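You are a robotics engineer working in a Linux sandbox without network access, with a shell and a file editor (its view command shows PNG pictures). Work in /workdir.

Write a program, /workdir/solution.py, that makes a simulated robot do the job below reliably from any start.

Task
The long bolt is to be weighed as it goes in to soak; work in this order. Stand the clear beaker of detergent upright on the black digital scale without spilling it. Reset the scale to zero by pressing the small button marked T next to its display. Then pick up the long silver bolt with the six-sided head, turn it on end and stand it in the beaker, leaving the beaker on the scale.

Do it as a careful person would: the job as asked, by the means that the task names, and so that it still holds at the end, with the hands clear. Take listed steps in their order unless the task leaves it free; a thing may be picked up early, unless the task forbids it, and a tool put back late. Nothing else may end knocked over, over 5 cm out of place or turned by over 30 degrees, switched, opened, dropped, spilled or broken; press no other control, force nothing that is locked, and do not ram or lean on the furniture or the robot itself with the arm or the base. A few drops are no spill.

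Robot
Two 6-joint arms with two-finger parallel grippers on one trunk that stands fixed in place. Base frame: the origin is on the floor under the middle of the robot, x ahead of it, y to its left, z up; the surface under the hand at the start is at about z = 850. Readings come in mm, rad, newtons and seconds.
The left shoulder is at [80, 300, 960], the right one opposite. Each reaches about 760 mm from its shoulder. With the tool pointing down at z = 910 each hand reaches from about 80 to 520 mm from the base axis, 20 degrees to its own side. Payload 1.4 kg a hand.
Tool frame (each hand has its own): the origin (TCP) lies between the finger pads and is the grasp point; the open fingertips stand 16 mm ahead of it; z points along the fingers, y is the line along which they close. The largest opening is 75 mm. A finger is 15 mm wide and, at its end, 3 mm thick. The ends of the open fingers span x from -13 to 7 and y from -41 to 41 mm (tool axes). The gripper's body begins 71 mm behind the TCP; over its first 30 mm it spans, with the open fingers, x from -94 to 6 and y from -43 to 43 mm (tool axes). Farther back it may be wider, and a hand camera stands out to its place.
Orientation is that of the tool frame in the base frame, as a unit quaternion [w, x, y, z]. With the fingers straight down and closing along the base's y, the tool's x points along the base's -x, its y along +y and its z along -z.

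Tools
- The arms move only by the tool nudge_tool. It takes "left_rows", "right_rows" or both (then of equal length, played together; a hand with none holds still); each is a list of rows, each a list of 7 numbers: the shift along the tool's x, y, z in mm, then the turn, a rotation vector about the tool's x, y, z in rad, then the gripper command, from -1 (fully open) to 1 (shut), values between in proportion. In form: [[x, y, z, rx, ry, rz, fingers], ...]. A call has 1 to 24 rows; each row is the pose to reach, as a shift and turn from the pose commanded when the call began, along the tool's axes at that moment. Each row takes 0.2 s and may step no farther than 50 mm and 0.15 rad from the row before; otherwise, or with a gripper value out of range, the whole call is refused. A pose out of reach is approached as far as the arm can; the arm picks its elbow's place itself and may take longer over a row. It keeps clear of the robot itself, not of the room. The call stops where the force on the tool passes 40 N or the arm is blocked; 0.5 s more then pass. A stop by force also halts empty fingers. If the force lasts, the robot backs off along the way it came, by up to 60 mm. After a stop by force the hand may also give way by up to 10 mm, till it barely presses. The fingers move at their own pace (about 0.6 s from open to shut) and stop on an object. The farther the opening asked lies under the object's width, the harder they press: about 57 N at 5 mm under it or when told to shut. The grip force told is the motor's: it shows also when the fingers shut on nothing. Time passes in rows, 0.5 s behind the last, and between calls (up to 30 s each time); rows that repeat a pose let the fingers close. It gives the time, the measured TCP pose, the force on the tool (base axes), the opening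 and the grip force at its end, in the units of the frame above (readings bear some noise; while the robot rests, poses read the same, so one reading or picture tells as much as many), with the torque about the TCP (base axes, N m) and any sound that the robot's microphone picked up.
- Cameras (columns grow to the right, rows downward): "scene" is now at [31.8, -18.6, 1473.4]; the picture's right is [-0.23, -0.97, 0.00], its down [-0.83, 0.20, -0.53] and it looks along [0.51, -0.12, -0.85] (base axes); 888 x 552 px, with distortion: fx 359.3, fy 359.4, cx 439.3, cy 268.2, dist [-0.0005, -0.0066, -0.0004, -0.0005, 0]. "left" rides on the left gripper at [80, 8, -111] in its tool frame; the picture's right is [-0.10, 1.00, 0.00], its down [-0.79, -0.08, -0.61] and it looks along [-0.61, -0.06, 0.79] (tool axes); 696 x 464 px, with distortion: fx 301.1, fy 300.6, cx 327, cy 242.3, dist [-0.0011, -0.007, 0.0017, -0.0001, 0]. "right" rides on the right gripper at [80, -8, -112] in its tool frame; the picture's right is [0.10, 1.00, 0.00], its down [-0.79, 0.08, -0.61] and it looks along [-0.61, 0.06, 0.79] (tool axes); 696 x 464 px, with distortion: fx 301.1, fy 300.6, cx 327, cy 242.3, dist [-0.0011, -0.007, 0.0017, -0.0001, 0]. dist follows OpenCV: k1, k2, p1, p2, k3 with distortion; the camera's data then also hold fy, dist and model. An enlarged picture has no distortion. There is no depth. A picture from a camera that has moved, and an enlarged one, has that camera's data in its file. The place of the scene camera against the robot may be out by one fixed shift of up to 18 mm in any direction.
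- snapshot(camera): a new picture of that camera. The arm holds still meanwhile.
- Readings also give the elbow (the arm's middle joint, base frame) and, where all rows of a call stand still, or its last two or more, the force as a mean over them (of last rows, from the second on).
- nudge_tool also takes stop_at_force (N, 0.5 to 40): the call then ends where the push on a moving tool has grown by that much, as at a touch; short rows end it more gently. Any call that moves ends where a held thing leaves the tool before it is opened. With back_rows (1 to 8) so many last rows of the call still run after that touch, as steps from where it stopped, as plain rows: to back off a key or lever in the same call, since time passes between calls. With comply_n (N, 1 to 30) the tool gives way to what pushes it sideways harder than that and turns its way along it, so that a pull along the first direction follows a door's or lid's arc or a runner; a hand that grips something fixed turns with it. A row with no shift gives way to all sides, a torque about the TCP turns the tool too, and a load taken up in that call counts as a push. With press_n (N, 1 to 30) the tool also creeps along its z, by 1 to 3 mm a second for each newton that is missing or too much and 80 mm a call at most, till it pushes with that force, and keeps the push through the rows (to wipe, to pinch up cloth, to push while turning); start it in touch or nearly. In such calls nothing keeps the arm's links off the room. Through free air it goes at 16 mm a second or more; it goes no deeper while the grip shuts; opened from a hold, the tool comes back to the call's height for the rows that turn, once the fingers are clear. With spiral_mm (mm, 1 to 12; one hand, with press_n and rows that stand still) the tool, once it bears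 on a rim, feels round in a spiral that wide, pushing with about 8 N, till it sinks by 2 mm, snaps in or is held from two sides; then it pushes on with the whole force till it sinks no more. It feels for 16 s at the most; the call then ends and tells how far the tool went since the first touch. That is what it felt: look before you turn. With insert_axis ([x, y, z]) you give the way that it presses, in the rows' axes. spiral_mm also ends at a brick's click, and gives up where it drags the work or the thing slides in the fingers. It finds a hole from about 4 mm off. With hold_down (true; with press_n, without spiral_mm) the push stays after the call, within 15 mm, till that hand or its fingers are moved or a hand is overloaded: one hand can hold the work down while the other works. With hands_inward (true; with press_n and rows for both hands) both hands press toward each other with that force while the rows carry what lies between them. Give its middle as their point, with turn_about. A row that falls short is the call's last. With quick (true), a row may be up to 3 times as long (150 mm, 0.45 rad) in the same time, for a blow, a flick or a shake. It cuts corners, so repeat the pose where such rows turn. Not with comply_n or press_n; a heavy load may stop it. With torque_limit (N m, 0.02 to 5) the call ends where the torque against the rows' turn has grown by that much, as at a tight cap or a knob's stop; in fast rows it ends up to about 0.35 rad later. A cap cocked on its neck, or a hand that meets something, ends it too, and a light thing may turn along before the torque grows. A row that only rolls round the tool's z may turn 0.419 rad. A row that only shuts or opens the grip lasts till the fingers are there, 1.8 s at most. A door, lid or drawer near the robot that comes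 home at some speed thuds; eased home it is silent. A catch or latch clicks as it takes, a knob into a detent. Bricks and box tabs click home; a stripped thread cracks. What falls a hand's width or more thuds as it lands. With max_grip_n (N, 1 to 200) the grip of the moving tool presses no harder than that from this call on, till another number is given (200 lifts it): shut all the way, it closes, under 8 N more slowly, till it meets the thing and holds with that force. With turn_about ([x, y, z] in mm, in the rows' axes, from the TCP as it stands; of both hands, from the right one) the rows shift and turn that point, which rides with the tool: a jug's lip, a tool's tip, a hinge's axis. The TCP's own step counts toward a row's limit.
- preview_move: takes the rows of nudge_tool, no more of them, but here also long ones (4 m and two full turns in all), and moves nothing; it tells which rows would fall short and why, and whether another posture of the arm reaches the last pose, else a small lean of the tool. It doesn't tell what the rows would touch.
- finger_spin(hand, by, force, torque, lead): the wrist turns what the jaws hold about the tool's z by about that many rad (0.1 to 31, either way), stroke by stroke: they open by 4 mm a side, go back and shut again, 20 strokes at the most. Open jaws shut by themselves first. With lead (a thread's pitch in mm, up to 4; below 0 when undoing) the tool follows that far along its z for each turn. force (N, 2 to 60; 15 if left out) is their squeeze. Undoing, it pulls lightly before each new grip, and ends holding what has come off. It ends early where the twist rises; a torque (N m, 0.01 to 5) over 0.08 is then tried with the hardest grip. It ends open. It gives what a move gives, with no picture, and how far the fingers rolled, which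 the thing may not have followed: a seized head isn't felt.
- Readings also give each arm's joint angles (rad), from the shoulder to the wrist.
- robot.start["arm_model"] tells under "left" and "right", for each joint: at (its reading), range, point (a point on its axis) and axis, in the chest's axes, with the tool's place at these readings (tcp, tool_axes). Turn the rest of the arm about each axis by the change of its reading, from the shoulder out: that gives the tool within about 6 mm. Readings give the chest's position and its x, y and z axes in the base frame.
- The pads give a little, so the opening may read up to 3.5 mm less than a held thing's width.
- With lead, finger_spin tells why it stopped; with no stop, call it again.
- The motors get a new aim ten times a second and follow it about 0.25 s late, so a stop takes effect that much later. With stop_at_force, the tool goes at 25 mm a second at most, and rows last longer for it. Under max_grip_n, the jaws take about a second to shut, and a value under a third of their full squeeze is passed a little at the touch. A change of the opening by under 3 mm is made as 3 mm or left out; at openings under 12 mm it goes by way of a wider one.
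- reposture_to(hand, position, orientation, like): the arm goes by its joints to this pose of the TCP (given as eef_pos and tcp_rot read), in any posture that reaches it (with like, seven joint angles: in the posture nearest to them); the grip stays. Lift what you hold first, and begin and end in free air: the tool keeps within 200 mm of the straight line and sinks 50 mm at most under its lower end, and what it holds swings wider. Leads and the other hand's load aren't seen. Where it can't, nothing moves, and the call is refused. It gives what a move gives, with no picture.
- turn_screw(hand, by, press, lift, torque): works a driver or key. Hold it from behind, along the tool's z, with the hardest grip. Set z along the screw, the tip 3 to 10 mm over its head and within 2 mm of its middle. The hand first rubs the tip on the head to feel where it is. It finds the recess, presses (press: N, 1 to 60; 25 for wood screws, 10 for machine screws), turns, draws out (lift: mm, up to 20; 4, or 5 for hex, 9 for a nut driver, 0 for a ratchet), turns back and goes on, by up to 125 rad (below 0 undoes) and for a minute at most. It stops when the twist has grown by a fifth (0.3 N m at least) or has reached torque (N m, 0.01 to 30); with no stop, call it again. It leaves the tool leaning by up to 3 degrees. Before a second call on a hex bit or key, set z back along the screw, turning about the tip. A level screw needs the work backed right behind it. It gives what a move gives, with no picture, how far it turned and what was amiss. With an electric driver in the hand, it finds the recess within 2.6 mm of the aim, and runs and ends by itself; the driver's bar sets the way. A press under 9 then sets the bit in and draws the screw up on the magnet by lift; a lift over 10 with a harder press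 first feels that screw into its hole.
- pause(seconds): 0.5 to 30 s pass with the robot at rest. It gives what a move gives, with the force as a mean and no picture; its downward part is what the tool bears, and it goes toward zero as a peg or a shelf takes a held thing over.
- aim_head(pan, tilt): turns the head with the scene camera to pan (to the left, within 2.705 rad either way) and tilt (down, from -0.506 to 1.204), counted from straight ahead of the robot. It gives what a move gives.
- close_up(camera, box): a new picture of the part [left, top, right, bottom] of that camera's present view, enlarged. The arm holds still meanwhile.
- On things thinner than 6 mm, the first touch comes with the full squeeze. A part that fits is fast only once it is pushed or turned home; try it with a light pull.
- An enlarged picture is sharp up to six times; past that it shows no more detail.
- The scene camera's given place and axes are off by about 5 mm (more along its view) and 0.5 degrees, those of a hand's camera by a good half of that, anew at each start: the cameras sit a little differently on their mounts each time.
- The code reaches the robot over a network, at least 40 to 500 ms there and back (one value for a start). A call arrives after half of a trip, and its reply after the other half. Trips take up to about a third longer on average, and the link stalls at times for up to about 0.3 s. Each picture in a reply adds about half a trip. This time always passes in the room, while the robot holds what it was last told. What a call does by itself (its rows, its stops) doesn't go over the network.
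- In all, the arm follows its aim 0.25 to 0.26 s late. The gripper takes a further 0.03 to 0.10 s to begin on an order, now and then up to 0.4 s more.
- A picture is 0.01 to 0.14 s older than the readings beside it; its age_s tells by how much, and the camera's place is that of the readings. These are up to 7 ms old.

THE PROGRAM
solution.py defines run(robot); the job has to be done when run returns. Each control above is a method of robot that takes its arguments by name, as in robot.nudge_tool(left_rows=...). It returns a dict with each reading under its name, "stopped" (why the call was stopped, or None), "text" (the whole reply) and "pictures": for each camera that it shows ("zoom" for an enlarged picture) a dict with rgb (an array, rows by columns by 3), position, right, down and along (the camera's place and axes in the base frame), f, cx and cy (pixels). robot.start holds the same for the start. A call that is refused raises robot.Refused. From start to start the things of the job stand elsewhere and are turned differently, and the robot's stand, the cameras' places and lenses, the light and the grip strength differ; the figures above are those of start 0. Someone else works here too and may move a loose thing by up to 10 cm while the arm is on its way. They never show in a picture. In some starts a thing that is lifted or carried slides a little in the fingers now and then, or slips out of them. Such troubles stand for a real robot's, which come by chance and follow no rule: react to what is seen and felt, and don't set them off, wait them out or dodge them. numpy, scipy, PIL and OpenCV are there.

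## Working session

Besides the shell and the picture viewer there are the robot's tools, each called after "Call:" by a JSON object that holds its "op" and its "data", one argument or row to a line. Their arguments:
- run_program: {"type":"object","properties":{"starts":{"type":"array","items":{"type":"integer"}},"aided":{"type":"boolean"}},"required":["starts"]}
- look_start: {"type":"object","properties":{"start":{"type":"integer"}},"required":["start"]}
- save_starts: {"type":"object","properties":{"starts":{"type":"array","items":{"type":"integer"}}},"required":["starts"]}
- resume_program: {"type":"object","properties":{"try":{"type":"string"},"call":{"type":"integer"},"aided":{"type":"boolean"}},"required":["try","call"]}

Start 0 reads:
time: 0.0
left_eef_pos: [398.2, 302.6, 885.7]
left_tcp_rot: [0.003, 0.001, 1.0, 0.003]
left_force: [0.3, 0.6, -0.6]
left_moment: [-0.02, -0.01, 0.02]
left_width: 75.2
left_grip_force: 0.0
left_joint angles: [-0.003, 0.464, 0.0, 1.627, 1.044, 1.576, -0.005]
left_elbow: [198.2, 301.2, 1196.1]
right_eef_pos: [397.8, -297.3, 884.5]
right_tcp_rot: [0.002, -0.004, 1.0, 0.003]
right_force: [-0.8, -0.9, 0.4]
right_moment: [0.03, 0.0, 0.0]
right_width: 75.2
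right_grip_force: 0.0
right_joint angles: [0.005, 0.466, 0.0, 1.628, 1.042, 1.564, -0.003]
right_elbow: [198.8, -299.0, 1196.0]
chest position: [-0.0, -0.1, 960.0]
chest axes: [[1.0, 0.0, 0.0], [0.0, 1.0, 0.0], [0.0, 0.0, 1.0]]
head pan, tilt: [-0.236, 1.016]
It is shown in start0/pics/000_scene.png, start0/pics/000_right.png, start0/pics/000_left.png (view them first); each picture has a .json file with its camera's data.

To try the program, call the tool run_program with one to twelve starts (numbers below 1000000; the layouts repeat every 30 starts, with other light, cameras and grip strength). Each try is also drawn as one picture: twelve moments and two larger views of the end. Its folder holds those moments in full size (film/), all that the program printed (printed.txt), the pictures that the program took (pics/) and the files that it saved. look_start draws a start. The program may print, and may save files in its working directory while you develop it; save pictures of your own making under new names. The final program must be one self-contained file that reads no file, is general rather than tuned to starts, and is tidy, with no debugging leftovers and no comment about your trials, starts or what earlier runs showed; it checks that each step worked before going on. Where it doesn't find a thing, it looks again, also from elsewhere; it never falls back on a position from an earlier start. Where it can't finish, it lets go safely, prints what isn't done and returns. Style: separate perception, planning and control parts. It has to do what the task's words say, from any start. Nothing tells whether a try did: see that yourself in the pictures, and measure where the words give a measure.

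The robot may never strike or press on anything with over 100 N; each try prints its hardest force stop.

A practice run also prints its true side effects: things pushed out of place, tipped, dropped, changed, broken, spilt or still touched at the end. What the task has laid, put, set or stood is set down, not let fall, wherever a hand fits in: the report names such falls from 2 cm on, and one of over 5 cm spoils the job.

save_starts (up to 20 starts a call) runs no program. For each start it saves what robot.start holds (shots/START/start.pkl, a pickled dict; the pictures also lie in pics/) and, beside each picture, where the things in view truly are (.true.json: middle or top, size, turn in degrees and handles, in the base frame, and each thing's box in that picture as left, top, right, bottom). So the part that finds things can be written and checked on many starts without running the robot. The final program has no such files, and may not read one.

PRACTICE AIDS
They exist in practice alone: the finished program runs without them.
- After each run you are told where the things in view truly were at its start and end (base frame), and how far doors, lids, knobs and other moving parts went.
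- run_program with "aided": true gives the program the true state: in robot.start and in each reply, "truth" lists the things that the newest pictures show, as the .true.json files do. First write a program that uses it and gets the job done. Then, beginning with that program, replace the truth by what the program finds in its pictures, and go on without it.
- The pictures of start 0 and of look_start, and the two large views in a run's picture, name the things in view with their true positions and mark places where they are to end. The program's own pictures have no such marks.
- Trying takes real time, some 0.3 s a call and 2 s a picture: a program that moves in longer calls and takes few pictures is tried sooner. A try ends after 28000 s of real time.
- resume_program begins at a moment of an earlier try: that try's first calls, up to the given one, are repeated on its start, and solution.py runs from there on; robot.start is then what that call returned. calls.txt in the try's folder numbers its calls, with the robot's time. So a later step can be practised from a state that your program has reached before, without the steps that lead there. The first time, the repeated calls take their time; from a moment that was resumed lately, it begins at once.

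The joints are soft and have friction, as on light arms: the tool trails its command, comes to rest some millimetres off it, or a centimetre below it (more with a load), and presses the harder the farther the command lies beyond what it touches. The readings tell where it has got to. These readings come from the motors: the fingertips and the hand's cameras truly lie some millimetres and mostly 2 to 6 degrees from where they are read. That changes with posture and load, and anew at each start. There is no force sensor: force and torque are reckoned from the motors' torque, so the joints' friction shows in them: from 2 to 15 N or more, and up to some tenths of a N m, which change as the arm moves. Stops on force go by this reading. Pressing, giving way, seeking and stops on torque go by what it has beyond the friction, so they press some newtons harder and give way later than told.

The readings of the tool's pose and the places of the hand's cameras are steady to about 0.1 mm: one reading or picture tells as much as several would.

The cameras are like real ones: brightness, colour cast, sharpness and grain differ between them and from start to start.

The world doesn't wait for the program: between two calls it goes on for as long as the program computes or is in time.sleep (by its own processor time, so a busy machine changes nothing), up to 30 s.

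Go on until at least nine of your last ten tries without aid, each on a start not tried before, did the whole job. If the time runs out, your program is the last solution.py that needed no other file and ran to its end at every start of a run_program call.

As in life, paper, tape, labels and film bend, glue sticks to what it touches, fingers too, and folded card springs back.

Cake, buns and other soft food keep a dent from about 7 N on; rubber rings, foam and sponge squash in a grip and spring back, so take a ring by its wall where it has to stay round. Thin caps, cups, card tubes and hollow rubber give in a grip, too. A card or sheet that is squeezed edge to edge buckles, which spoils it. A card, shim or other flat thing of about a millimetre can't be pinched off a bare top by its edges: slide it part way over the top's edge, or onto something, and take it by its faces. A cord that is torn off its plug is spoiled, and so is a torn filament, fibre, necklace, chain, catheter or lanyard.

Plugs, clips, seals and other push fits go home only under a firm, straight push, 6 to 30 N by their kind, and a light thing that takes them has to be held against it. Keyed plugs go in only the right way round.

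```bash
cd /workdir; ls -laR . | head -50; for f in start0/pics/*.json; do echo $f; cat $f; echo; done; nproc; free -g; python3 -c "import cv2, scipy, numpy; print(cv2.__version__, scipy.__version__, numpy.__version__)"; pip list 2>/dev/null
```

```text
.:
total 16
drwxr-xr-x  4 agent agent 4096 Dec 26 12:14 .
drwxr-xr-x 22 root  root  4096 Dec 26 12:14 ..
drwxr-xr-x  2 agent agent 4096 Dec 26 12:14 pics
drwxr-xr-x  3 agent agent 4096 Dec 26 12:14 start0

./pics:
total 8
drwxr-xr-x 2 agent agent 4096 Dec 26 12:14 .
drwxr-xr-x 4 agent agent 4096 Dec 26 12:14 ..

./start0:
total 12
drwxr-xr-x 3 agent agent 4096 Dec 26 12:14 .
drwxr-xr-x 4 agent agent 4096 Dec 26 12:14 ..
drwxr-xr-x 2 agent agent 4096 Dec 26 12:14 pics

./start0/pics:
total 1488
drwxr-xr-x 2 agent agent   4096 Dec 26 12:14 .
drwxr-xr-x 3 agent agent   4096 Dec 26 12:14 ..
-rw-r--r-- 1 agent agent    275 Jan  1  1970 000_left.json
-rw-r--r-- 1 agent agent 385772 Jan  1  1970 000_left.png
-rw-r--r-- 1 agent agent    273 Jan  1  1970 000_right.json
-rw-r--r-- 1 agent agent 408172 Jan  1  1970 000_right.png
-rw-r--r-- 1 agent agent    275 Jan  1  1970 000_scene.json
-rw-r--r-- 1 agent agent 703744 Jan  1  1970 000_scene.png
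start0/pics/000_left.json
{"position": [317.9, 310.6, 997.1], "right": [0.0987, 0.9951, 0.0067], "down": [0.7832, -0.0819, 0.6163], "along": [0.6139, -0.0556, -0.7875], "f": 301.1, "cx": 327.0, "cy": 242.3, "fy": 300.6, "dist": [-0.0011, -0.007, 0.0017, -0.0001, 0], "model": "radial", "age_s": 0.134}
start0/pics/000_right.json
{"position": [316.8, -305.5, 995.7], "right": [-0.1065, 0.9943, 0.007], "down": [0.7843, 0.0796, 0.6153], "along": [0.6112, 0.071, -0.7883], "f": 301.1, "cx": 327.0, "cy": 242.3, "fy": 300.6, "dist": [-0.0011, -0.007, 0.0017, -0.0001, 0], "model": "radial", "age_s": 0.125}
start0/pics/000_scene.json
{"position": [31.8, -18.6, 1473.4], "right": [-0.2329, -0.9725, 0.0], "down": [-0.8268, 0.198, -0.5264], "along": [0.512, -0.1226, -0.8502], "f": 359.3, "cx": 439.3, "cy": 268.2, "fy": 359.4, "dist": [-0.0005, -0.0066, -0.0004, -0.0005, 0], "model": "radial", "age_s": 0.122}
2
               total        used        free      shared  buff/cache   available
Mem:               3           0           3           0           0           3
Swap:              0           0           0
4.12.0 1.16.1 2.3.5
```

View /workdir/start0/pics/000_scene.png

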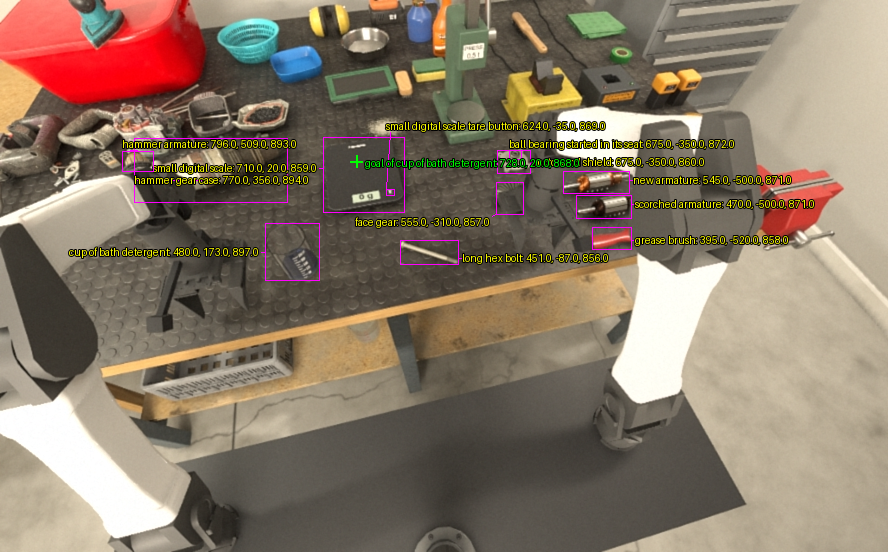

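View /workdir/start0/pics/000_right.png

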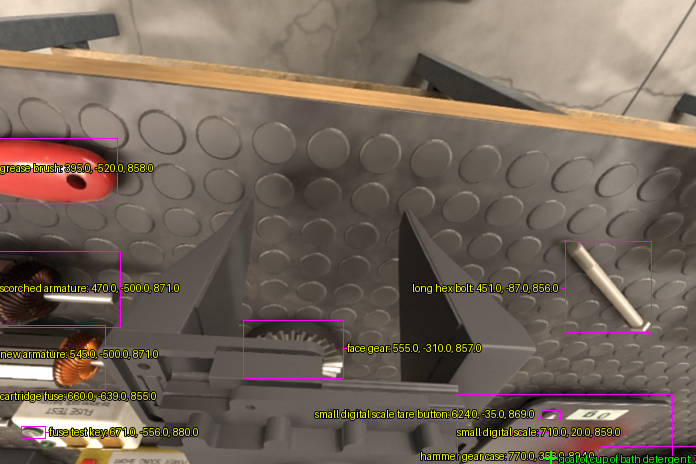

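View /workdir/start0/pics/000_left.png

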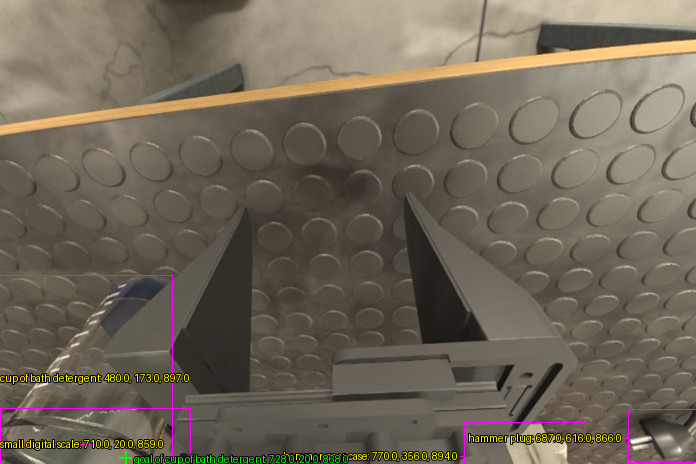

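Call:
{"op": "save_starts", "data": {
  "starts": [0,1,2,3,4,5,6,7,8,9,10,11,12,13,14,15,16,17,18,19]
}}

```text
shots/0: start.pkl, pics/000_scene.true.json, pics/000_right.true.json, pics/000_left.true.json
shots/1: start.pkl, pics/000_scene.true.json, pics/000_right.true.json, pics/000_left.true.json
shots/2: start.pkl, pics/000_scene.true.json, pics/000_right.true.json, pics/000_left.true.json
shots/3: start.pkl, pics/000_scene.true.json, pics/000_right.true.json, pics/000_left.true.json
shots/4: start.pkl, pics/000_scene.true.json, pics/000_right.true.json, pics/000_left.true.json
shots/5: start.pkl, pics/000_scene.true.json, pics/000_right.true.json, pics/000_left.true.json
shots/6: start.pkl, pics/000_scene.true.json, pics/000_right.true.json, pics/000_left.true.json
shots/7: start.pkl, pics/000_scene.true.json, pics/000_right.true.json, pics/000_left.true.json
shots/8: start.pkl, pics/000_scene.true.json, pics/000_right.true.json, pics/000_left.true.json
shots/9: start.pkl, pics/000_scene.true.json, pics/000_right.true.json, pics/000_left.true.json
shots/10: start.pkl, pics/000_scene.true.json, pics/000_right.true.json, pics/000_left.true.json
shots/11: start.pkl, pics/000_scene.true.json, pics/000_right.true.json, pics/000_left.true.json
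shots/12: start.pkl, pics/000_scene.true.json, pics/000_right.true.json, pics/000_left.true.json
shots/13: start.pkl, pics/000_scene.true.json, pics/000_right.true.json, pics/000_left.true.json
shots/14: start.pkl, pics/000_scene.true.json, pics/000_right.true.json, pics/000_left.true.json
shots/15: start.pkl, pics/000_scene.true.json, pics/000_right.true.json, pics/000_left.true.json
shots/16: start.pkl, pics/000_scene.true.json, pics/000_right.true.json, pics/000_left.true.json
shots/17: start.pkl, pics/000_scene.true.json, pics/000_right.true.json, pics/000_left.true.json
shots/18: start.pkl, pics/000_scene.true.json, pics/000_right.true.json, pics/000_left.true.json
shots/19: start.pkl, pics/000_scene.true.json, pics/000_right.true.json, pics/000_left.true.json
```

```bash
cd /workdir; ls -R shots/0; cat shots/0/pics/000_scene.true.json; python3 -c "
import pickle
s=pickle.load(open('shots/0/start.pkl','rb'))
for k,v in s.items():
    if k=='pictures':
        for c,p in v.items(): print(c,{a:(b if a!='rgb' else b.shape) for a,b in p.items()})
    else: print(k,':',v)
"
```

```text
shots/0:
pics
start.pkl

shots/0/pics:
000_left.json
000_left.png
000_left.true.json
000_right.json
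000_right.png
000_right.true.json
000_scene.json
000_scene.png
000_scene.true.json
{"time_s": 0.0, "things": [{"name": "cup of bath detergent", "centre": [480.0, 173.0, 897.0], "size": [75.0, 71.0, 95.0], "yaw": -59.0, "tilt": 0, "foot_top_z": [850.0, 945.0], "box": [265, 223, 319, 280]}, {"name": "small digital scale pan", "top": [728.0, 20.0, 868.0], "size": [146.0, 140.0], "yaw": -90.0}, {"name": "small digital scale tare button", "centre": [624.0, -35.0, 869.0], "handles": [[624.0, -35.0, 871.0]], "moves": "slides", "axis": [0.0, 0.0, -1.0], "now": -0.0, "shut_open": [0.0, 2.0], "box": [386, 189, 394, 195]}, {"name": "long hex bolt", "centre": [451.0, -87.0, 856.0], "size": [124.0, 14.0, 12.0], "yaw": -124.0, "tilt": 0, "foot_top_z": [850.0, 862.0], "box": [400, 240, 458, 264]}, {"name": "face gear", "centre": [555.0, -310.0, 857.0], "size": [86.0, 86.0, 14.0], "yaw": -90.0, "tilt": 0, "foot_top_z": [850.0, 864.0], "box": [496, 182, 523, 214]}, {"name": "scorched armature", "centre": [470.0, -500.0, 871.0], "size": [160.0, 42.0, 42.0], "yaw": -90.0, "tilt": 0, "foot_top_z": [850.0, 892.0], "box": [576, 195, 631, 218]}, {"name": "grease brush", "centre": [395.0, -520.0, 858.0], "size": [220.0, 51.0, 17.0], "yaw": -90.0, "tilt": 0, "foot_top_z": [850.0, 867.0], "handles": [[395.0, -456.0, 858.0]], "box": [592, 227, 631, 249]}, {"name": "new armature", "centre": [545.0, -500.0, 871.0], "size": [160.0, 42.0, 42.0], "yaw": -90.0, "tilt": 0, "foot_top_z": [850.0, 892.0], "box": [563, 171, 629, 193]}, {"name": "ball bearing started in its seat", "centre": [675.0, -350.0, 872.0], "moves": "slides", "axis": [0.0, 0.0, -1.0], "now": 0.0, "shut_open": [0.0, 6.0], "box": [509, 150, 521, 159]}, {"name": "motor end shield", "centre": [675.0, -350.0, 860.0], "size": [66.0, 67.0, 20.0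], "yaw": -90.0, "tilt": 0, "foot_top_z": [850.0, 870.0], "box": [497, 150, 530, 173]}, {"name": "hammer gear case", "centre": [770.0, 356.0, 894.0], "size": [353.0, 101.0, 87.0], "yaw": -67.0, "tilt": 0, "foot_top_z": [850.0, 937.0], "box": [134, 138, 287, 202]}, {"name": "fuse test key", "centre": [671.0, -556.0, 880.0], "handles": [[671.0, -556.0, 881.0]], "moves": "slides", "axis": [0.0, 0.0, -1.0], "now": -0.0, "shut_open": [0.0, 2.0]}, {"name": "small digital scale", "centre": [710.0, 20.0, 859.0], "size": [170.0, 220.0, 18.0], "yaw": -90.0, "tilt": 0, "foot_top_z": [850.0, 868.0], "box": [323, 137, 404, 212]}, {"name": "hammer plug", "centre": [687.0, 616.0, 866.0], "size": [77.0, 35.0, 39.0], "yaw": -60.0, "tilt": 1, "foot_top_z": [846.0, 885.0]}, {"name": "cartridge fuse", "centre": [660.0, -639.0, 855.0], "size": [38.0, 10.0, 10.0], "yaw": -90.0, "tilt": 0, "foot_top_z": [850.0, 860.0]}, {"name": "hammer armature", "centre": [796.0, 509.0, 893.0], "handles": [[811.0, 516.0, 893.0]], "moves": "turns", "axis": [0.92, 0.4, 0.0], "pivot": [771.0, 498.0, 893.0], "now": -0.0, "shut_open": [0.0, 360.0], "box": [122, 151, 153, 171]}]}stopped : None
text : time: 0.0
left_eef_pos: [398.2, 302.6, 885.7]
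left_tcp_rot: [0.003, 0.001, 1.0, 0.003]
left_force: [0.3, 0.6, -0.6]
left_moment: [-0.02, -0.01, 0.02]
left_width: 75.2
left_grip_force: 0.0
left_joint angles: [-0.003, 0.464, 0.0, 1.627, 1.044, 1.576, -0.005]
left_elbow: [198.2, 301.2, 1196.1]
right_eef_pos: [397.8, -297.3, 884.5]
right_tcp_rot: [0.002, -0.004, 1.0, 0.003]
right_force: [-0.8, -0.9, 0.4]
right_moment: [0.03, 0.0, 0.0]
right_width: 75.2
right_grip_force: 0.0
right_joint angles: [0.005, 0.466, 0.0, 1.628, 1.042, 1.564, -0.003]
right_elbow: [198.8, -299.0, 1196.0]
chest position: [-0.0, -0.1, 960.0]
chest axes: [[1.0, 0.0, 0.0], [0.0, 1.0, 0.0], [0.0, 0.0, 1.0]]
head pan, tilt: [-0.236, 1.016]
time : 0.0
left_eef_pos : [398.2, 302.6, 885.7]
left_tcp_rot : [0.003, 0.001, 1.0, 0.003]
left_force : [0.3, 0.6, -0.6]
left_moment : [-0.02, -0.01, 0.02]
left_width : 75.2
left_grip_force : 0.0
left_joint angles : [-0.003, 0.464, 0.0, 1.627, 1.044, 1.576, -0.005]
left_elbow : [198.2, 301.2, 1196.1]
right_eef_pos : [397.8, -297.3, 884.5]
right_tcp_rot : [0.002, -0.004, 1.0, 0.003]
right_force : [-0.8, -0.9, 0.4]
right_moment : [0.03, 0.0, 0.0]
right_width : 75.2
right_grip_force : 0.0
right_joint angles : [0.005, 0.466, 0.0, 1.628, 1.042, 1.564, -0.003]
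right_elbow : [198.8, -299.0, 1196.0]
chest position : [-0.0, -0.1, 960.0]
chest axes : [[1.0, 0.0, 0.0], [0.0, 1.0, 0.0], [0.0, 0.0, 1.0]]
head pan, tilt : [-0.236, 1.016]
scene {'position': array([  31.8,  -18.6, 1473.4]), 'right': array([-0.2329, -0.9725,  0.    ]), 'down': array([-0.8268,  0.198 , -0.5264]), 'along': array([ 0.512 , -0.1226, -0.8502]), 'f': 359.3, 'cx': 439.3, 'cy': 268.2, 'fy': 359.4, 'dist': array([-0.0005, -0.0066, -0.0004, -0.0005,  0.    ]), 'model': 'radial', 'age_s': 0.122, 'rgb': (552, 888, 3)}
right {'position': array([ 316.8, -305.5,  995.7]), 'right': array([-0.1065,  0.9943,  0.007 ]), 'down': array([0.7843, 0.0796, 0.6153]), 'along': array([ 0.6112,  0.071 , -0.7883]), 'f': 301.1, 'cx': 327.0, 'cy': 242.3, 'fy': 300.6, 'dist': array([-0.0011, -0.007 ,  0.0017, -0.0001,  0.    ]), 'model': 'radial', 'age_s': 0.125, 'rgb': (464, 696, 3)}
left {'position': array([317.9, 310.6, 997.1]), 'right': array([0.0987, 0.9951, 0.0067]), 'down': array([ 0.7832, -0.0819,  0.6163]), 'along': array([ 0.6139, -0.0556, -0.7875]), 'f': 301.1, 'cx': 327.0, 'cy': 242.3, 'fy': 300.6, 'dist': array([-0.0011, -0.007 ,  0.0017, -0.0001,  0.    ]), 'model': 'radial', 'age_s': 0.134, 'rgb': (464, 696, 3)}
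arm_model : {'left': {'at': [-0.00436, 0.46513, 0.0, 1.62612, 1.04441, 1.57586, -0.00576], 'range': [[-2.58309, 3.01942], [-1.53589, 2.05949], [0.0, 0.0], [0.03491, 3.05433], [-1.53589, 1.53589], [0.03491, 3.10669], [-2.05949, 2.05949]], 'point': [[60.0, 300.0, -40.9], [80.0, 300.1, 0.0], [80.0, 300.1, 0.0], [198.4, 300.6, 236.0], [440.8, 301.6, 166.2], [480.8, 301.8, 92.4], [441.5, 301.8, 56.9]], 'axis': [[0.0, 0.0, -1.0], [-0.0043, 1.0, 0.0], [0.0, 0.0, 0.0], [-0.0043, 1.0, 0.0], [-0.0043, 1.0, 0.0], [1.0, 0.0043, 0.0061], [-0.006, -0.0051, 1.0]], 'slides': [False, False, False, False, False, False, False], 'tcp': [398.3, 302.6, -74.4], 'tool_axes': [[-1.0, 0.0015, -0.006], [0.0015, 1.0, 0.0052], [0.006, 0.0051, -1.0]]}, 'right': {'at': [0.00524, 0.4667, 0.0, 1.62909, 1.04266, 1.56416, -0.00367], 'range': [[-2.58309, 3.01942], [-1.53589, 2.05949], [0.0, 0.0], [0.03491, 3.05433], [-1.53589, 1.53589], [0.03491, 3.10669], [-2.05949, 2.05949]], 'point': [[60.0, -300.0, -40.9], [80.0, -299.9, 0.0], [80.0, -299.9, 0.0], [198.8, -299.3, 235.8], [440.8, -298.0, 164.9], [480.6, -297.8, 91.1], [441.2, -297.8, 55.6]], 'axis': [[0.0, 0.0, 1.0], [-0.0052, 1.0, 0.0], [0.0, 0.0, 0.0], [-0.0052, 1.0, 0.0], [-0.0052, 1.0, 0.0], [-1.0, -0.0052, -0.0032], [0.0032, 0.0066, -1.0]], 'slides': [False, False, False, False, False, False, False], 'tcp': [397.6, -297.3, -75.5], 'tool_axes': [[-1.0, -0.0088, -0.0032], [-0.0088, 0.9999, 0.0066], [0.0032, 0.0066, -1.0]]}}
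```

Call:
{"op": "save_starts", "data": {
  "starts": [20,21,22,23,24,25,26,27,28,29,30,31,32,33,34,35,36,37,38,39]
}}

```text
shots/20: start.pkl, pics/000_scene.true.json, pics/000_right.true.json, pics/000_left.true.json
shots/21: start.pkl, pics/000_scene.true.json, pics/000_right.true.json, pics/000_left.true.json
shots/22: start.pkl, pics/000_scene.true.json, pics/000_right.true.json, pics/000_left.true.json
shots/23: start.pkl, pics/000_scene.true.json, pics/000_right.true.json, pics/000_left.true.json
shots/24: start.pkl, pics/000_scene.true.json, pics/000_right.true.json, pics/000_left.true.json
shots/25: start.pkl, pics/000_scene.true.json, pics/000_right.true.json, pics/000_left.true.json
shots/26: start.pkl, pics/000_scene.true.json, pics/000_right.true.json, pics/000_left.true.json
shots/27: start.pkl, pics/000_scene.true.json, pics/000_right.true.json, pics/000_left.true.json
shots/28: start.pkl, pics/000_scene.true.json, pics/000_right.true.json, pics/000_left.true.json
shots/29: start.pkl, pics/000_scene.true.json, pics/000_right.true.json, pics/000_left.true.json
shots/30: start.pkl, pics/000_scene.true.json, pics/000_right.true.json, pics/000_left.true.json
shots/31: start.pkl, pics/000_scene.true.json, pics/000_right.true.json, pics/000_left.true.json
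shots/32: start.pkl, pics/000_scene.true.json, pics/000_right.true.json, pics/000_left.true.json
shots/33: start.pkl, pics/000_scene.true.json, pics/000_right.true.json, pics/000_left.true.json
shots/34: start.pkl, pics/000_scene.true.json, pics/000_right.true.json, pics/000_left.true.json
shots/35: start.pkl, pics/000_scene.true.json, pics/000_right.true.json, pics/000_left.true.json
shots/36: start.pkl, pics/000_scene.true.json, pics/000_right.true.json, pics/000_left.true.json
shots/37: start.pkl, pics/000_scene.true.json, pics/000_right.true.json, pics/000_left.true.json
shots/38: start.pkl, pics/000_scene.true.json, pics/000_right.true.json, pics/000_left.true.json
shots/39: start.pkl, pics/000_scene.true.json, pics/000_right.true.json, pics/000_left.true.json
```

```bash
cd /workdir; mkdir -p dev view; cat > dev/tab.py <<'E'
import json,pickle,glob
for s in range(40):
    t={x['name']:x for x in json.load(open(f'shots/{s}/pics/000_scene.true.json'))['things']}
    st=pickle.load(open(f'shots/{s}/start.pkl','rb'))
    def g(n):
        x=t.get(n)
        if not x: return None
        return (x.get('centre',x.get('top')),x.get('size'),x.get('yaw'))
    print(s,'cup',g('cup of bath detergent'),'\n   bolt',g('long hex bolt'),'\n   scale',g('small digital scale'),'pan',g('small digital scale pan'),'btn',g('small digital scale tare button')[0], 'head',st['head pan, tilt'],st['left_eef_pos'],st['right_eef_pos'])
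E
python3 dev/tab.py
```

```text
0 cup ([480.0, 173.0, 897.0], [75.0, 71.0, 95.0], -59.0) 
   bolt ([451.0, -87.0, 856.0], [124.0, 14.0, 12.0], -124.0) 
   scale ([710.0, 20.0, 859.0], [170.0, 220.0, 18.0], -90.0) pan ([728.0, 20.0, 868.0], [146.0, 140.0], -90.0) btn [624.0, -35.0, 869.0] head [-0.236, 1.016] [398.2, 302.6, 885.7] [397.8, -297.3, 884.5]
1 cup ([527.0, 228.0, 897.0], [75.0, 71.0, 95.0], 176.0) 
   bolt ([412.0, -204.0, 856.0], [124.0, 14.0, 12.0], -163.0) 
   scale ([660.0, -30.0, 859.0], [170.0, 220.0, 18.0], -90.0) pan ([678.0, -30.0, 868.0], [146.0, 140.0], -90.0) btn [574.0, -85.0, 869.0] head [-0.122, 1.009] [305.3, 299.0, 885.1] [397.4, -300.1, 884.5]
2 cup ([531.0, 222.0, 897.0], [75.0, 71.0, 95.0], 86.0) 
   bolt ([478.0, -194.0, 856.0], [124.0, 14.0, 12.0], 156.0) 
   scale ([660.0, -30.0, 859.0], [170.0, 220.0, 18.0], -90.0) pan ([678.0, -30.0, 868.0], [146.0, 140.0], -90.0) btn [574.0, -85.0, 869.0] head [-0.119, 0.716] [399.7, 296.9, 886.7] [398.3, -296.5, 884.5]
3 cup ([448.0, 102.0, 897.0], [75.0, 71.0, 95.0], -70.0) 
   bolt ([411.0, -99.0, 856.0], [124.0, 14.0, 12.0], 102.0) 
   scale ([660.0, 20.0, 859.0], [170.0, 220.0, 18.0], -90.0) pan ([678.0, 20.0, 868.0], [146.0, 140.0], -90.0) btn [574.0, -35.0, 869.0] head [-0.072, 1.08] [395.0, 300.7, 887.3] [396.5, -297.0, 884.2]
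4 cup ([495.0, 118.0, 897.0], [75.0, 71.0, 95.0], 78.0) 
   bolt ([514.0, -104.0, 856.0], [124.0, 14.0, 12.0], 78.0) 
   scale ([710.0, -80.0, 859.0], [170.0, 220.0, 18.0], -90.0) pan ([728.0, -80.0, 868.0], [146.0, 140.0], -90.0) btn [624.0, -135.0, 869.0] head [0.063, 0.71] [398.6, 299.1, 885.8] [394.0, -297.5, 884.1]
5 cup ([505.0, 232.0, 897.0], [75.0, 71.0, 95.0], -43.0) 
   bolt ([436.0, -120.0, 856.0], [124.0, 14.0, 12.0], -178.0) 
   scale None pan ([728.0, 20.0, 868.0], [146.0, 140.0], -90.0) btn [624.0, -35.0, 869.0] head [0.15, 0.773] [305.6, 300.7, 885.2] [397.4, -302.7, 884.2]
6 cup ([414.0, 158.0, 897.0], [75.0, 71.0, 95.0], 79.0) 
   bolt ([468.0, -81.0, 856.0], [124.0, 14.0, 12.0], 105.0) 
   scale ([660.0, 20.0, 859.0], [170.0, 220.0, 18.0], -90.0) pan ([678.0, 20.0, 868.0], [146.0, 140.0], -90.0) btn [574.0, -35.0, 869.0] head [-0.269, 0.799] [397.6, 296.8, 886.3] [398.9, -297.3, 884.8]
7 cup ([461.0, 230.0, 897.0], [75.0, 71.0, 95.0], -113.0) 
   bolt ([527.0, -153.0, 856.0], [124.0, 14.0, 12.0], 178.0) 
   scale ([660.0, -30.0, 859.0], [170.0, 220.0, 18.0], -90.0) pan ([678.0, -30.0, 868.0], [146.0, 140.0], -90.0) btn [574.0, -85.0, 869.0] head [0.433, 1.107] [307.0, 302.5, 884.5] [396.8, -302.3, 884.1]
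8 cup ([428.0, 170.0, 897.0], [75.0, 71.0, 95.0], 35.0) 
   bolt ([537.0, -236.0, 856.0], [124.0, 14.0, 12.0], 96.0) 
   scale ([660.0, -30.0, 859.0], [170.0, 220.0, 18.0], -90.0) pan ([678.0, -30.0, 868.0], [146.0, 140.0], -90.0) btn [574.0, -85.0, 869.0] head [-0.305, 0.951] [397.2, 298.7, 884.0] [399.1, -300.5, 884.4]
9 cup ([486.0, 102.0, 897.0], [75.0, 71.0, 95.0], -8.0) 
   bolt ([479.0, -271.0, 856.0], [124.0, 14.0, 12.0], 120.0) 
   scale ([660.0, -80.0, 859.0], [170.0, 220.0, 18.0], -90.0) pan ([678.0, -80.0, 868.0], [146.0, 140.0], -90.0) btn [574.0, -135.0, 869.0] head [-0.258, 0.981] [396.8, 297.2, 885.1] [394.5, -300.5, 884.9]
10 cup ([462.0, 28.0, 897.0], [75.0, 71.0, 95.0], -93.0) 
   bolt ([518.0, -205.0, 856.0], [124.0, 14.0, 12.0], -145.0) 
   scale ([660.0, -30.0, 859.0], [170.0, 220.0, 18.0], -90.0) pan ([678.0, -30.0, 868.0], [146.0, 140.0], -90.0) btn [574.0, -85.0, 869.0] head [-0.253, 0.953] [393.3, 301.2, 889.7] [397.9, -300.5, 884.7]
11 cup ([433.0, 189.0, 897.0], [75.0, 71.0, 95.0], -67.0) 
   bolt ([480.0, 32.0, 856.0], [124.0, 14.0, 12.0], -62.0) 
   scale ([660.0, 20.0, 859.0], [170.0, 220.0, 18.0], -90.0) pan ([678.0, 20.0, 868.0], [146.0, 140.0], -90.0) btn [574.0, -35.0, 869.0] head [0.049, 0.778] [397.4, 300.1, 885.1] [397.7, -298.9, 884.4]
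12 cup ([563.0, 130.0, 897.0], [75.0, 71.0, 95.0], 94.0) 
   bolt ([524.0, -101.0, 856.0], [124.0, 14.0, 12.0], -123.0) 
   scale ([710.0, -80.0, 859.0], [170.0, 220.0, 18.0], -90.0) pan ([728.0, -80.0, 868.0], [146.0, 140.0], -90.0) btn [624.0, -135.0, 869.0] head [0.286, 0.86] [396.7, 302.0, 885.7] [397.6, -300.6, 884.5]
13 cup ([508.0, 208.0, 897.0], [75.0, 71.0, 95.0], -72.0) 
   bolt ([468.0, -219.0, 856.0], [124.0, 14.0, 12.0], 96.0) 
   scale None pan ([778.0, -30.0, 868.0], [146.0, 140.0], -90.0) btn [674.0, -85.0, 869.0] head [0.08, 0.913] [303.1, 300.2, 892.1] [396.4, -301.9, 884.5]
14 cup ([530.0, 154.0, 897.0], [75.0, 71.0, 95.0], -173.0) 
   bolt ([456.0, -112.0, 856.0], [124.0, 14.0, 12.0], 123.0) 
   scale ([660.0, -30.0, 859.0], [170.0, 220.0, 18.0], -90.0) pan ([678.0, -30.0, 868.0], [146.0, 140.0], -90.0) btn [574.0, -85.0, 869.0] head [-0.148, 0.929] [397.5, 297.2, 885.0] [398.2, -297.9, 883.5]
15 cup ([546.0, 142.0, 897.0], [75.0, 71.0, 95.0], -85.0) 
   bolt ([401.0, -137.0, 856.0], [124.0, 14.0, 12.0], 112.0) 
   scale ([660.0, -130.0, 859.0], [170.0, 220.0, 18.0], -90.0) pan ([678.0, -130.0, 868.0], [146.0, 140.0], -90.0) btn [574.0, -185.0, 869.0] head [0.248, 0.983] [399.0, 299.5, 885.1] [398.7, -297.2, 884.3]
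16 cup ([474.0, 52.0, 897.0], [75.0, 71.0, 95.0], -2.0) 
   bolt ([360.0, -111.0, 856.0], [124.0, 14.0, 12.0], -101.0) 
   scale ([660.0, -30.0, 859.0], [170.0, 220.0, 18.0], -90.0) pan ([678.0, -30.0, 868.0], [146.0, 140.0], -90.0) btn [574.0, -85.0, 869.0] head [-0.377, 0.885] [397.2, 300.9, 885.1] [397.6, -301.0, 884.4]
17 cup ([448.0, 148.0, 897.0], [75.0, 71.0, 95.0], 80.0) 
   bolt ([423.0, -257.0, 856.0], [124.0, 14.0, 12.0], -168.0) 
   scale ([660.0, -30.0, 859.0], [170.0, 220.0, 18.0], -90.0) pan ([678.0, -30.0, 868.0], [146.0, 140.0], -90.0) btn [574.0, -85.0, 869.0] head [-0.012, 0.944] [398.2, 300.7, 885.9] [396.5, -302.3, 885.0]
18 cup ([436.0, 161.0, 897.0], [75.0, 71.0, 95.0], -50.0) 
   bolt ([460.0, -62.0, 856.0], [124.0, 14.0, 12.0], -123.0) 
   scale ([710.0, -30.0, 859.0], [170.0, 220.0, 18.0], -90.0) pan ([728.0, -30.0, 868.0], [146.0, 140.0], -90.0) btn [624.0, -85.0, 869.0] head [-0.159, 0.759] [396.6, 300.9, 885.3] [397.9, -302.6, 884.5]
19 cup ([462.0, 175.0, 897.0], [75.0, 71.0, 95.0], -74.0) 
   bolt ([426.0, -123.0, 856.0], [124.0, 14.0, 12.0], -171.0) 
   scale ([660.0, -30.0, 859.0], [170.0, 220.0, 18.0], -90.0) pan ([678.0, -30.0, 868.0], [146.0, 140.0], -90.0) btn [574.0, -85.0, 869.0] head [-0.098, 0.84] [398.8, 297.8, 885.7] [398.0, -296.9, 884.2]
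20 cup ([552.0, 308.0, 897.0], [75.0, 71.0, 95.0], 175.0) 
   bolt ([439.0, 3.0, 856.0], [124.0, 14.0, 12.0], -99.0) 
   scale None pan ([678.0, 20.0, 868.0], [146.0, 140.0], -90.0) btn [574.0, -35.0, 869.0] head [0.251, 0.78] [275.8, 583.9, 885.9] [397.3, -302.7, 884.7]
21 cup ([589.0, 208.0, 897.0], [75.0, 71.0, 95.0], 177.0) 
   bolt ([564.0, -255.0, 856.0], [124.0, 14.0, 12.0], 159.0) 
   scale ([710.0, -30.0, 859.0], [170.0, 220.0, 18.0], -90.0) pan ([728.0, -30.0, 868.0], [146.0, 140.0], -90.0) btn [624.0, -85.0, 869.0] head [-0.269, 1.004] [397.4, 300.3, 885.5] [397.6, -303.2, 884.5]
22 cup ([465.0, 228.0, 897.0], [75.0, 71.0, 95.0], 169.0) 
   bolt ([498.0, -191.0, 856.0], [124.0, 14.0, 12.0], 56.0) 
   scale ([660.0, -30.0, 859.0], [170.0, 220.0, 18.0], -90.0) pan ([678.0, -30.0, 868.0], [146.0, 140.0], -90.0) btn [574.0, -85.0, 869.0] head [-0.068, 0.937] [307.0, 298.9, 884.8] [397.4, -299.0, 884.5]
23 cup ([518.0, 194.0, 897.0], [75.0, 71.0, 95.0], 38.0) 
   bolt ([455.0, -237.0, 856.0], [124.0, 14.0, 12.0], 104.0) 
   scale ([660.0, -80.0, 859.0], [170.0, 220.0, 18.0], -90.0) pan ([678.0, -80.0, 868.0], [146.0, 140.0], -90.0) btn [574.0, -135.0, 869.0] head [-0.251, 0.894] [398.1, 300.8, 885.0] [397.5, -300.7, 884.1]
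24 cup ([498.0, 213.0, 897.0], [75.0, 71.0, 95.0], 109.0) 
   bolt ([504.0, -120.0, 856.0], [124.0, 14.0, 12.0], 90.0) 
   scale ([660.0, -30.0, 859.0], [170.0, 220.0, 18.0], -90.0) pan ([678.0, -30.0, 868.0], [146.0, 140.0], -90.0) btn [574.0, -85.0, 869.0] head [0.377, 0.883] [306.4, 300.5, 884.7] [396.9, -300.3, 884.5]
25 cup ([517.0, 214.0, 897.0], [75.0, 71.0, 95.0], 64.0) 
   bolt ([559.0, -210.0, 856.0], [124.0, 14.0, 12.0], -159.0) 
   scale ([710.0, 20.0, 859.0], [170.0, 220.0, 18.0], -90.0) pan ([728.0, 20.0, 868.0], [146.0, 140.0], -90.0) btn [624.0, -35.0, 869.0] head [0.305, 0.974] [306.5, 299.7, 884.6] [397.1, -297.7, 884.5]
26 cup ([468.0, 228.0, 897.0], [75.0, 71.0, 95.0], -163.0) 
   bolt ([445.0, -108.0, 856.0], [124.0, 14.0, 12.0], 153.0) 
   scale ([660.0, -30.0, 859.0], [170.0, 220.0, 18.0], -90.0) pan ([678.0, -30.0, 868.0], [146.0, 140.0], -90.0) btn [574.0, -85.0, 869.0] head [0.002, 1.051] [306.9, 300.0, 884.5] [394.4, -302.9, 884.6]
27 cup ([450.0, 244.0, 897.0], [75.0, 71.0, 95.0], -51.0) 
   bolt ([394.0, -123.0, 856.0], [124.0, 14.0, 12.0], 174.0) 
   scale ([710.0, 20.0, 859.0], [170.0, 220.0, 18.0], -90.0) pan ([728.0, 20.0, 868.0], [146.0, 140.0], -90.0) btn [624.0, -35.0, 869.0] head [0.48, 0.981] [307.0, 300.2, 885.1] [397.5, -296.9, 884.2]
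28 cup ([419.0, 128.0, 897.0], [75.0, 71.0, 95.0], -93.0) 
   bolt ([382.0, -62.0, 856.0], [124.0, 14.0, 12.0], 175.0) 
   scale ([660.0, -30.0, 859.0], [170.0, 220.0, 18.0], -90.0) pan ([678.0, -30.0, 868.0], [146.0, 140.0], -90.0) btn [574.0, -85.0, 869.0] head [-0.26, 0.888] [394.4, 297.3, 889.3] [397.2, -302.7, 884.5]
29 cup ([489.0, 94.0, 897.0], [75.0, 71.0, 95.0], 66.0) 
   bolt ([387.0, -74.0, 856.0], [124.0, 14.0, 12.0], 137.0) 
   scale ([660.0, -30.0, 859.0], [170.0, 220.0, 18.0], -90.0) pan ([678.0, -30.0, 868.0], [146.0, 140.0], -90.0) btn [574.0, -85.0, 869.0] head [-0.29, 0.965] [396.9, 300.2, 885.3] [399.3, -297.1, 884.7]
30 cup ([480.0, 173.0, 897.0], [75.0, 71.0, 95.0], -59.0) 
   bolt ([451.0, -87.0, 856.0], [124.0, 14.0, 12.0], -124.0) 
   scale ([710.0, 20.0, 859.0], [170.0, 220.0, 18.0], -90.0) pan ([728.0, 20.0, 868.0], [146.0, 140.0], -90.0) btn [624.0, -35.0, 869.0] head [0.394, 0.974] [397.9, 301.6, 884.6] [397.5, -303.1, 884.4]
31 cup ([527.0, 228.0, 897.0], [75.0, 71.0, 95.0], 176.0) 
   bolt ([412.0, -204.0, 856.0], [124.0, 14.0, 12.0], -163.0) 
   scale ([660.0, -30.0, 859.0], [170.0, 220.0, 18.0], -90.0) pan ([678.0, -30.0, 868.0], [146.0, 140.0], -90.0) btn [574.0, -85.0, 869.0] head [0.201, 0.801] [305.4, 300.4, 885.1] [397.5, -297.2, 884.5]
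32 cup ([531.0, 222.0, 897.0], [75.0, 71.0, 95.0], 86.0) 
   bolt ([478.0, -194.0, 856.0], [124.0, 14.0, 12.0], 156.0) 
   scale ([660.0, -30.0, 859.0], [170.0, 220.0, 18.0], -90.0) pan ([678.0, -30.0, 868.0], [146.0, 140.0], -90.0) btn [574.0, -85.0, 869.0] head [0.244, 0.724] [399.8, 300.6, 885.6] [398.2, -303.4, 884.8]
33 cup ([448.0, 102.0, 897.0], [75.0, 71.0, 95.0], -70.0) 
   bolt ([411.0, -99.0, 856.0], [124.0, 14.0, 12.0], 102.0) 
   scale ([660.0, 20.0, 859.0], [170.0, 220.0, 18.0], -90.0) pan ([678.0, 20.0, 868.0], [146.0, 140.0], -90.0) btn [574.0, -35.0, 869.0] head [0.396, 0.871] [395.5, 302.6, 887.5] [396.6, -299.2, 884.5]
34 cup ([495.0, 118.0, 897.0], [75.0, 71.0, 95.0], 78.0) 
   bolt ([514.0, -104.0, 856.0], [124.0, 14.0, 12.0], 78.0) 
   scale ([710.0, -80.0, 859.0], [170.0, 220.0, 18.0], -90.0) pan ([728.0, -80.0, 868.0], [146.0, 140.0], -90.0) btn [624.0, -135.0, 869.0] head [0.387, 0.756] [398.6, 300.0, 886.7] [394.7, -300.6, 885.3]
35 cup ([505.0, 232.0, 897.0], [75.0, 71.0, 95.0], -43.0) 
   bolt ([436.0, -120.0, 856.0], [124.0, 14.0, 12.0], -178.0) 
   scale ([710.0, 20.0, 859.0], [170.0, 220.0, 18.0], -90.0) pan ([728.0, 20.0, 868.0], [146.0, 140.0], -90.0) btn [624.0, -35.0, 869.0] head [0.0, 0.986] [305.7, 299.1, 885.3] [397.5, -299.8, 884.4]
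36 cup ([414.0, 158.0, 897.0], [75.0, 71.0, 95.0], 79.0) 
   bolt ([468.0, -81.0, 856.0], [124.0, 14.0, 12.0], 105.0) 
   scale ([660.0, 20.0, 859.0], [170.0, 220.0, 18.0], -90.0) pan ([678.0, 20.0, 868.0], [146.0, 140.0], -90.0) btn [574.0, -35.0, 869.0] head [0.061, 0.808] [397.1, 299.8, 885.9] [398.8, -297.6, 884.8]
37 cup ([461.0, 230.0, 897.0], [75.0, 71.0, 95.0], -113.0) 
   bolt ([527.0, -153.0, 856.0], [124.0, 14.0, 12.0], 178.0) 
   scale ([660.0, -30.0, 859.0], [170.0, 220.0, 18.0], -90.0) pan ([678.0, -30.0, 868.0], [146.0, 140.0], -90.0) btn [574.0, -85.0, 869.0] head [0.155, 0.789] [306.7, 299.6, 884.3] [396.8, -301.1, 883.9]
38 cup ([428.0, 170.0, 897.0], [75.0, 71.0, 95.0], 35.0) 
   bolt ([537.0, -236.0, 856.0], [124.0, 14.0, 12.0], 96.0) 
   scale ([660.0, -30.0, 859.0], [170.0, 220.0, 18.0], -90.0) pan ([678.0, -30.0, 868.0], [146.0, 140.0], -90.0) btn [574.0, -85.0, 869.0] head [0.204, 0.883] [397.4, 300.7, 884.8] [397.9, -297.2, 883.5]
39 cup ([486.0, 102.0, 897.0], [75.0, 71.0, 95.0], -8.0) 
   bolt ([479.0, -271.0, 856.0], [124.0, 14.0, 12.0], 120.0) 
   scale ([660.0, -80.0, 859.0], [170.0, 220.0, 18.0], -90.0) pan ([678.0, -80.0, 868.0], [146.0, 140.0], -90.0) btn [574.0, -135.0, 869.0] head [-0.129, 1.018] [396.9, 297.3, 885.5] [394.5, -300.5, 885.0]
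```

```bash
cd /workdir; cat > dev/mont.py <<'E'
import cv2,numpy as np,sys
def mont(files,cols,out,scale=1):
    ims=[cv2.imread(f) for f in files]
    h=max(i.shape[0] for i in ims); w=max(i.shape[1] for i in ims)
    rows=(len(ims)+cols-1)//cols
    M=np.zeros((rows*h,cols*w,3),np.uint8)
    for k,i in enumerate(ims):
        r,c=divmod(k,cols); M[r*h:r*h+i.shape[0],c*w:c*w+i.shape[1]]=i
    if scale!=1: M=cv2.resize(M,None,fx=scale,fy=scale,interpolation=cv2.INTER_AREA)
    cv2.imwrite(out,M)
if __name__=='__main__':
    mont(sys.argv[4:],int(sys.argv[2]),sys.argv[1],float(sys.argv[3]))
E
python3 dev/mont.py view/m1.png 2 1 shots/{1,2,3,4,5,6}/pics/000_scene.png; python3 dev/mont.py view/m2.png 2 1 shots/{7,8,9,10,11,12}/pics/000_scene.png
```

```text
(no output)
```

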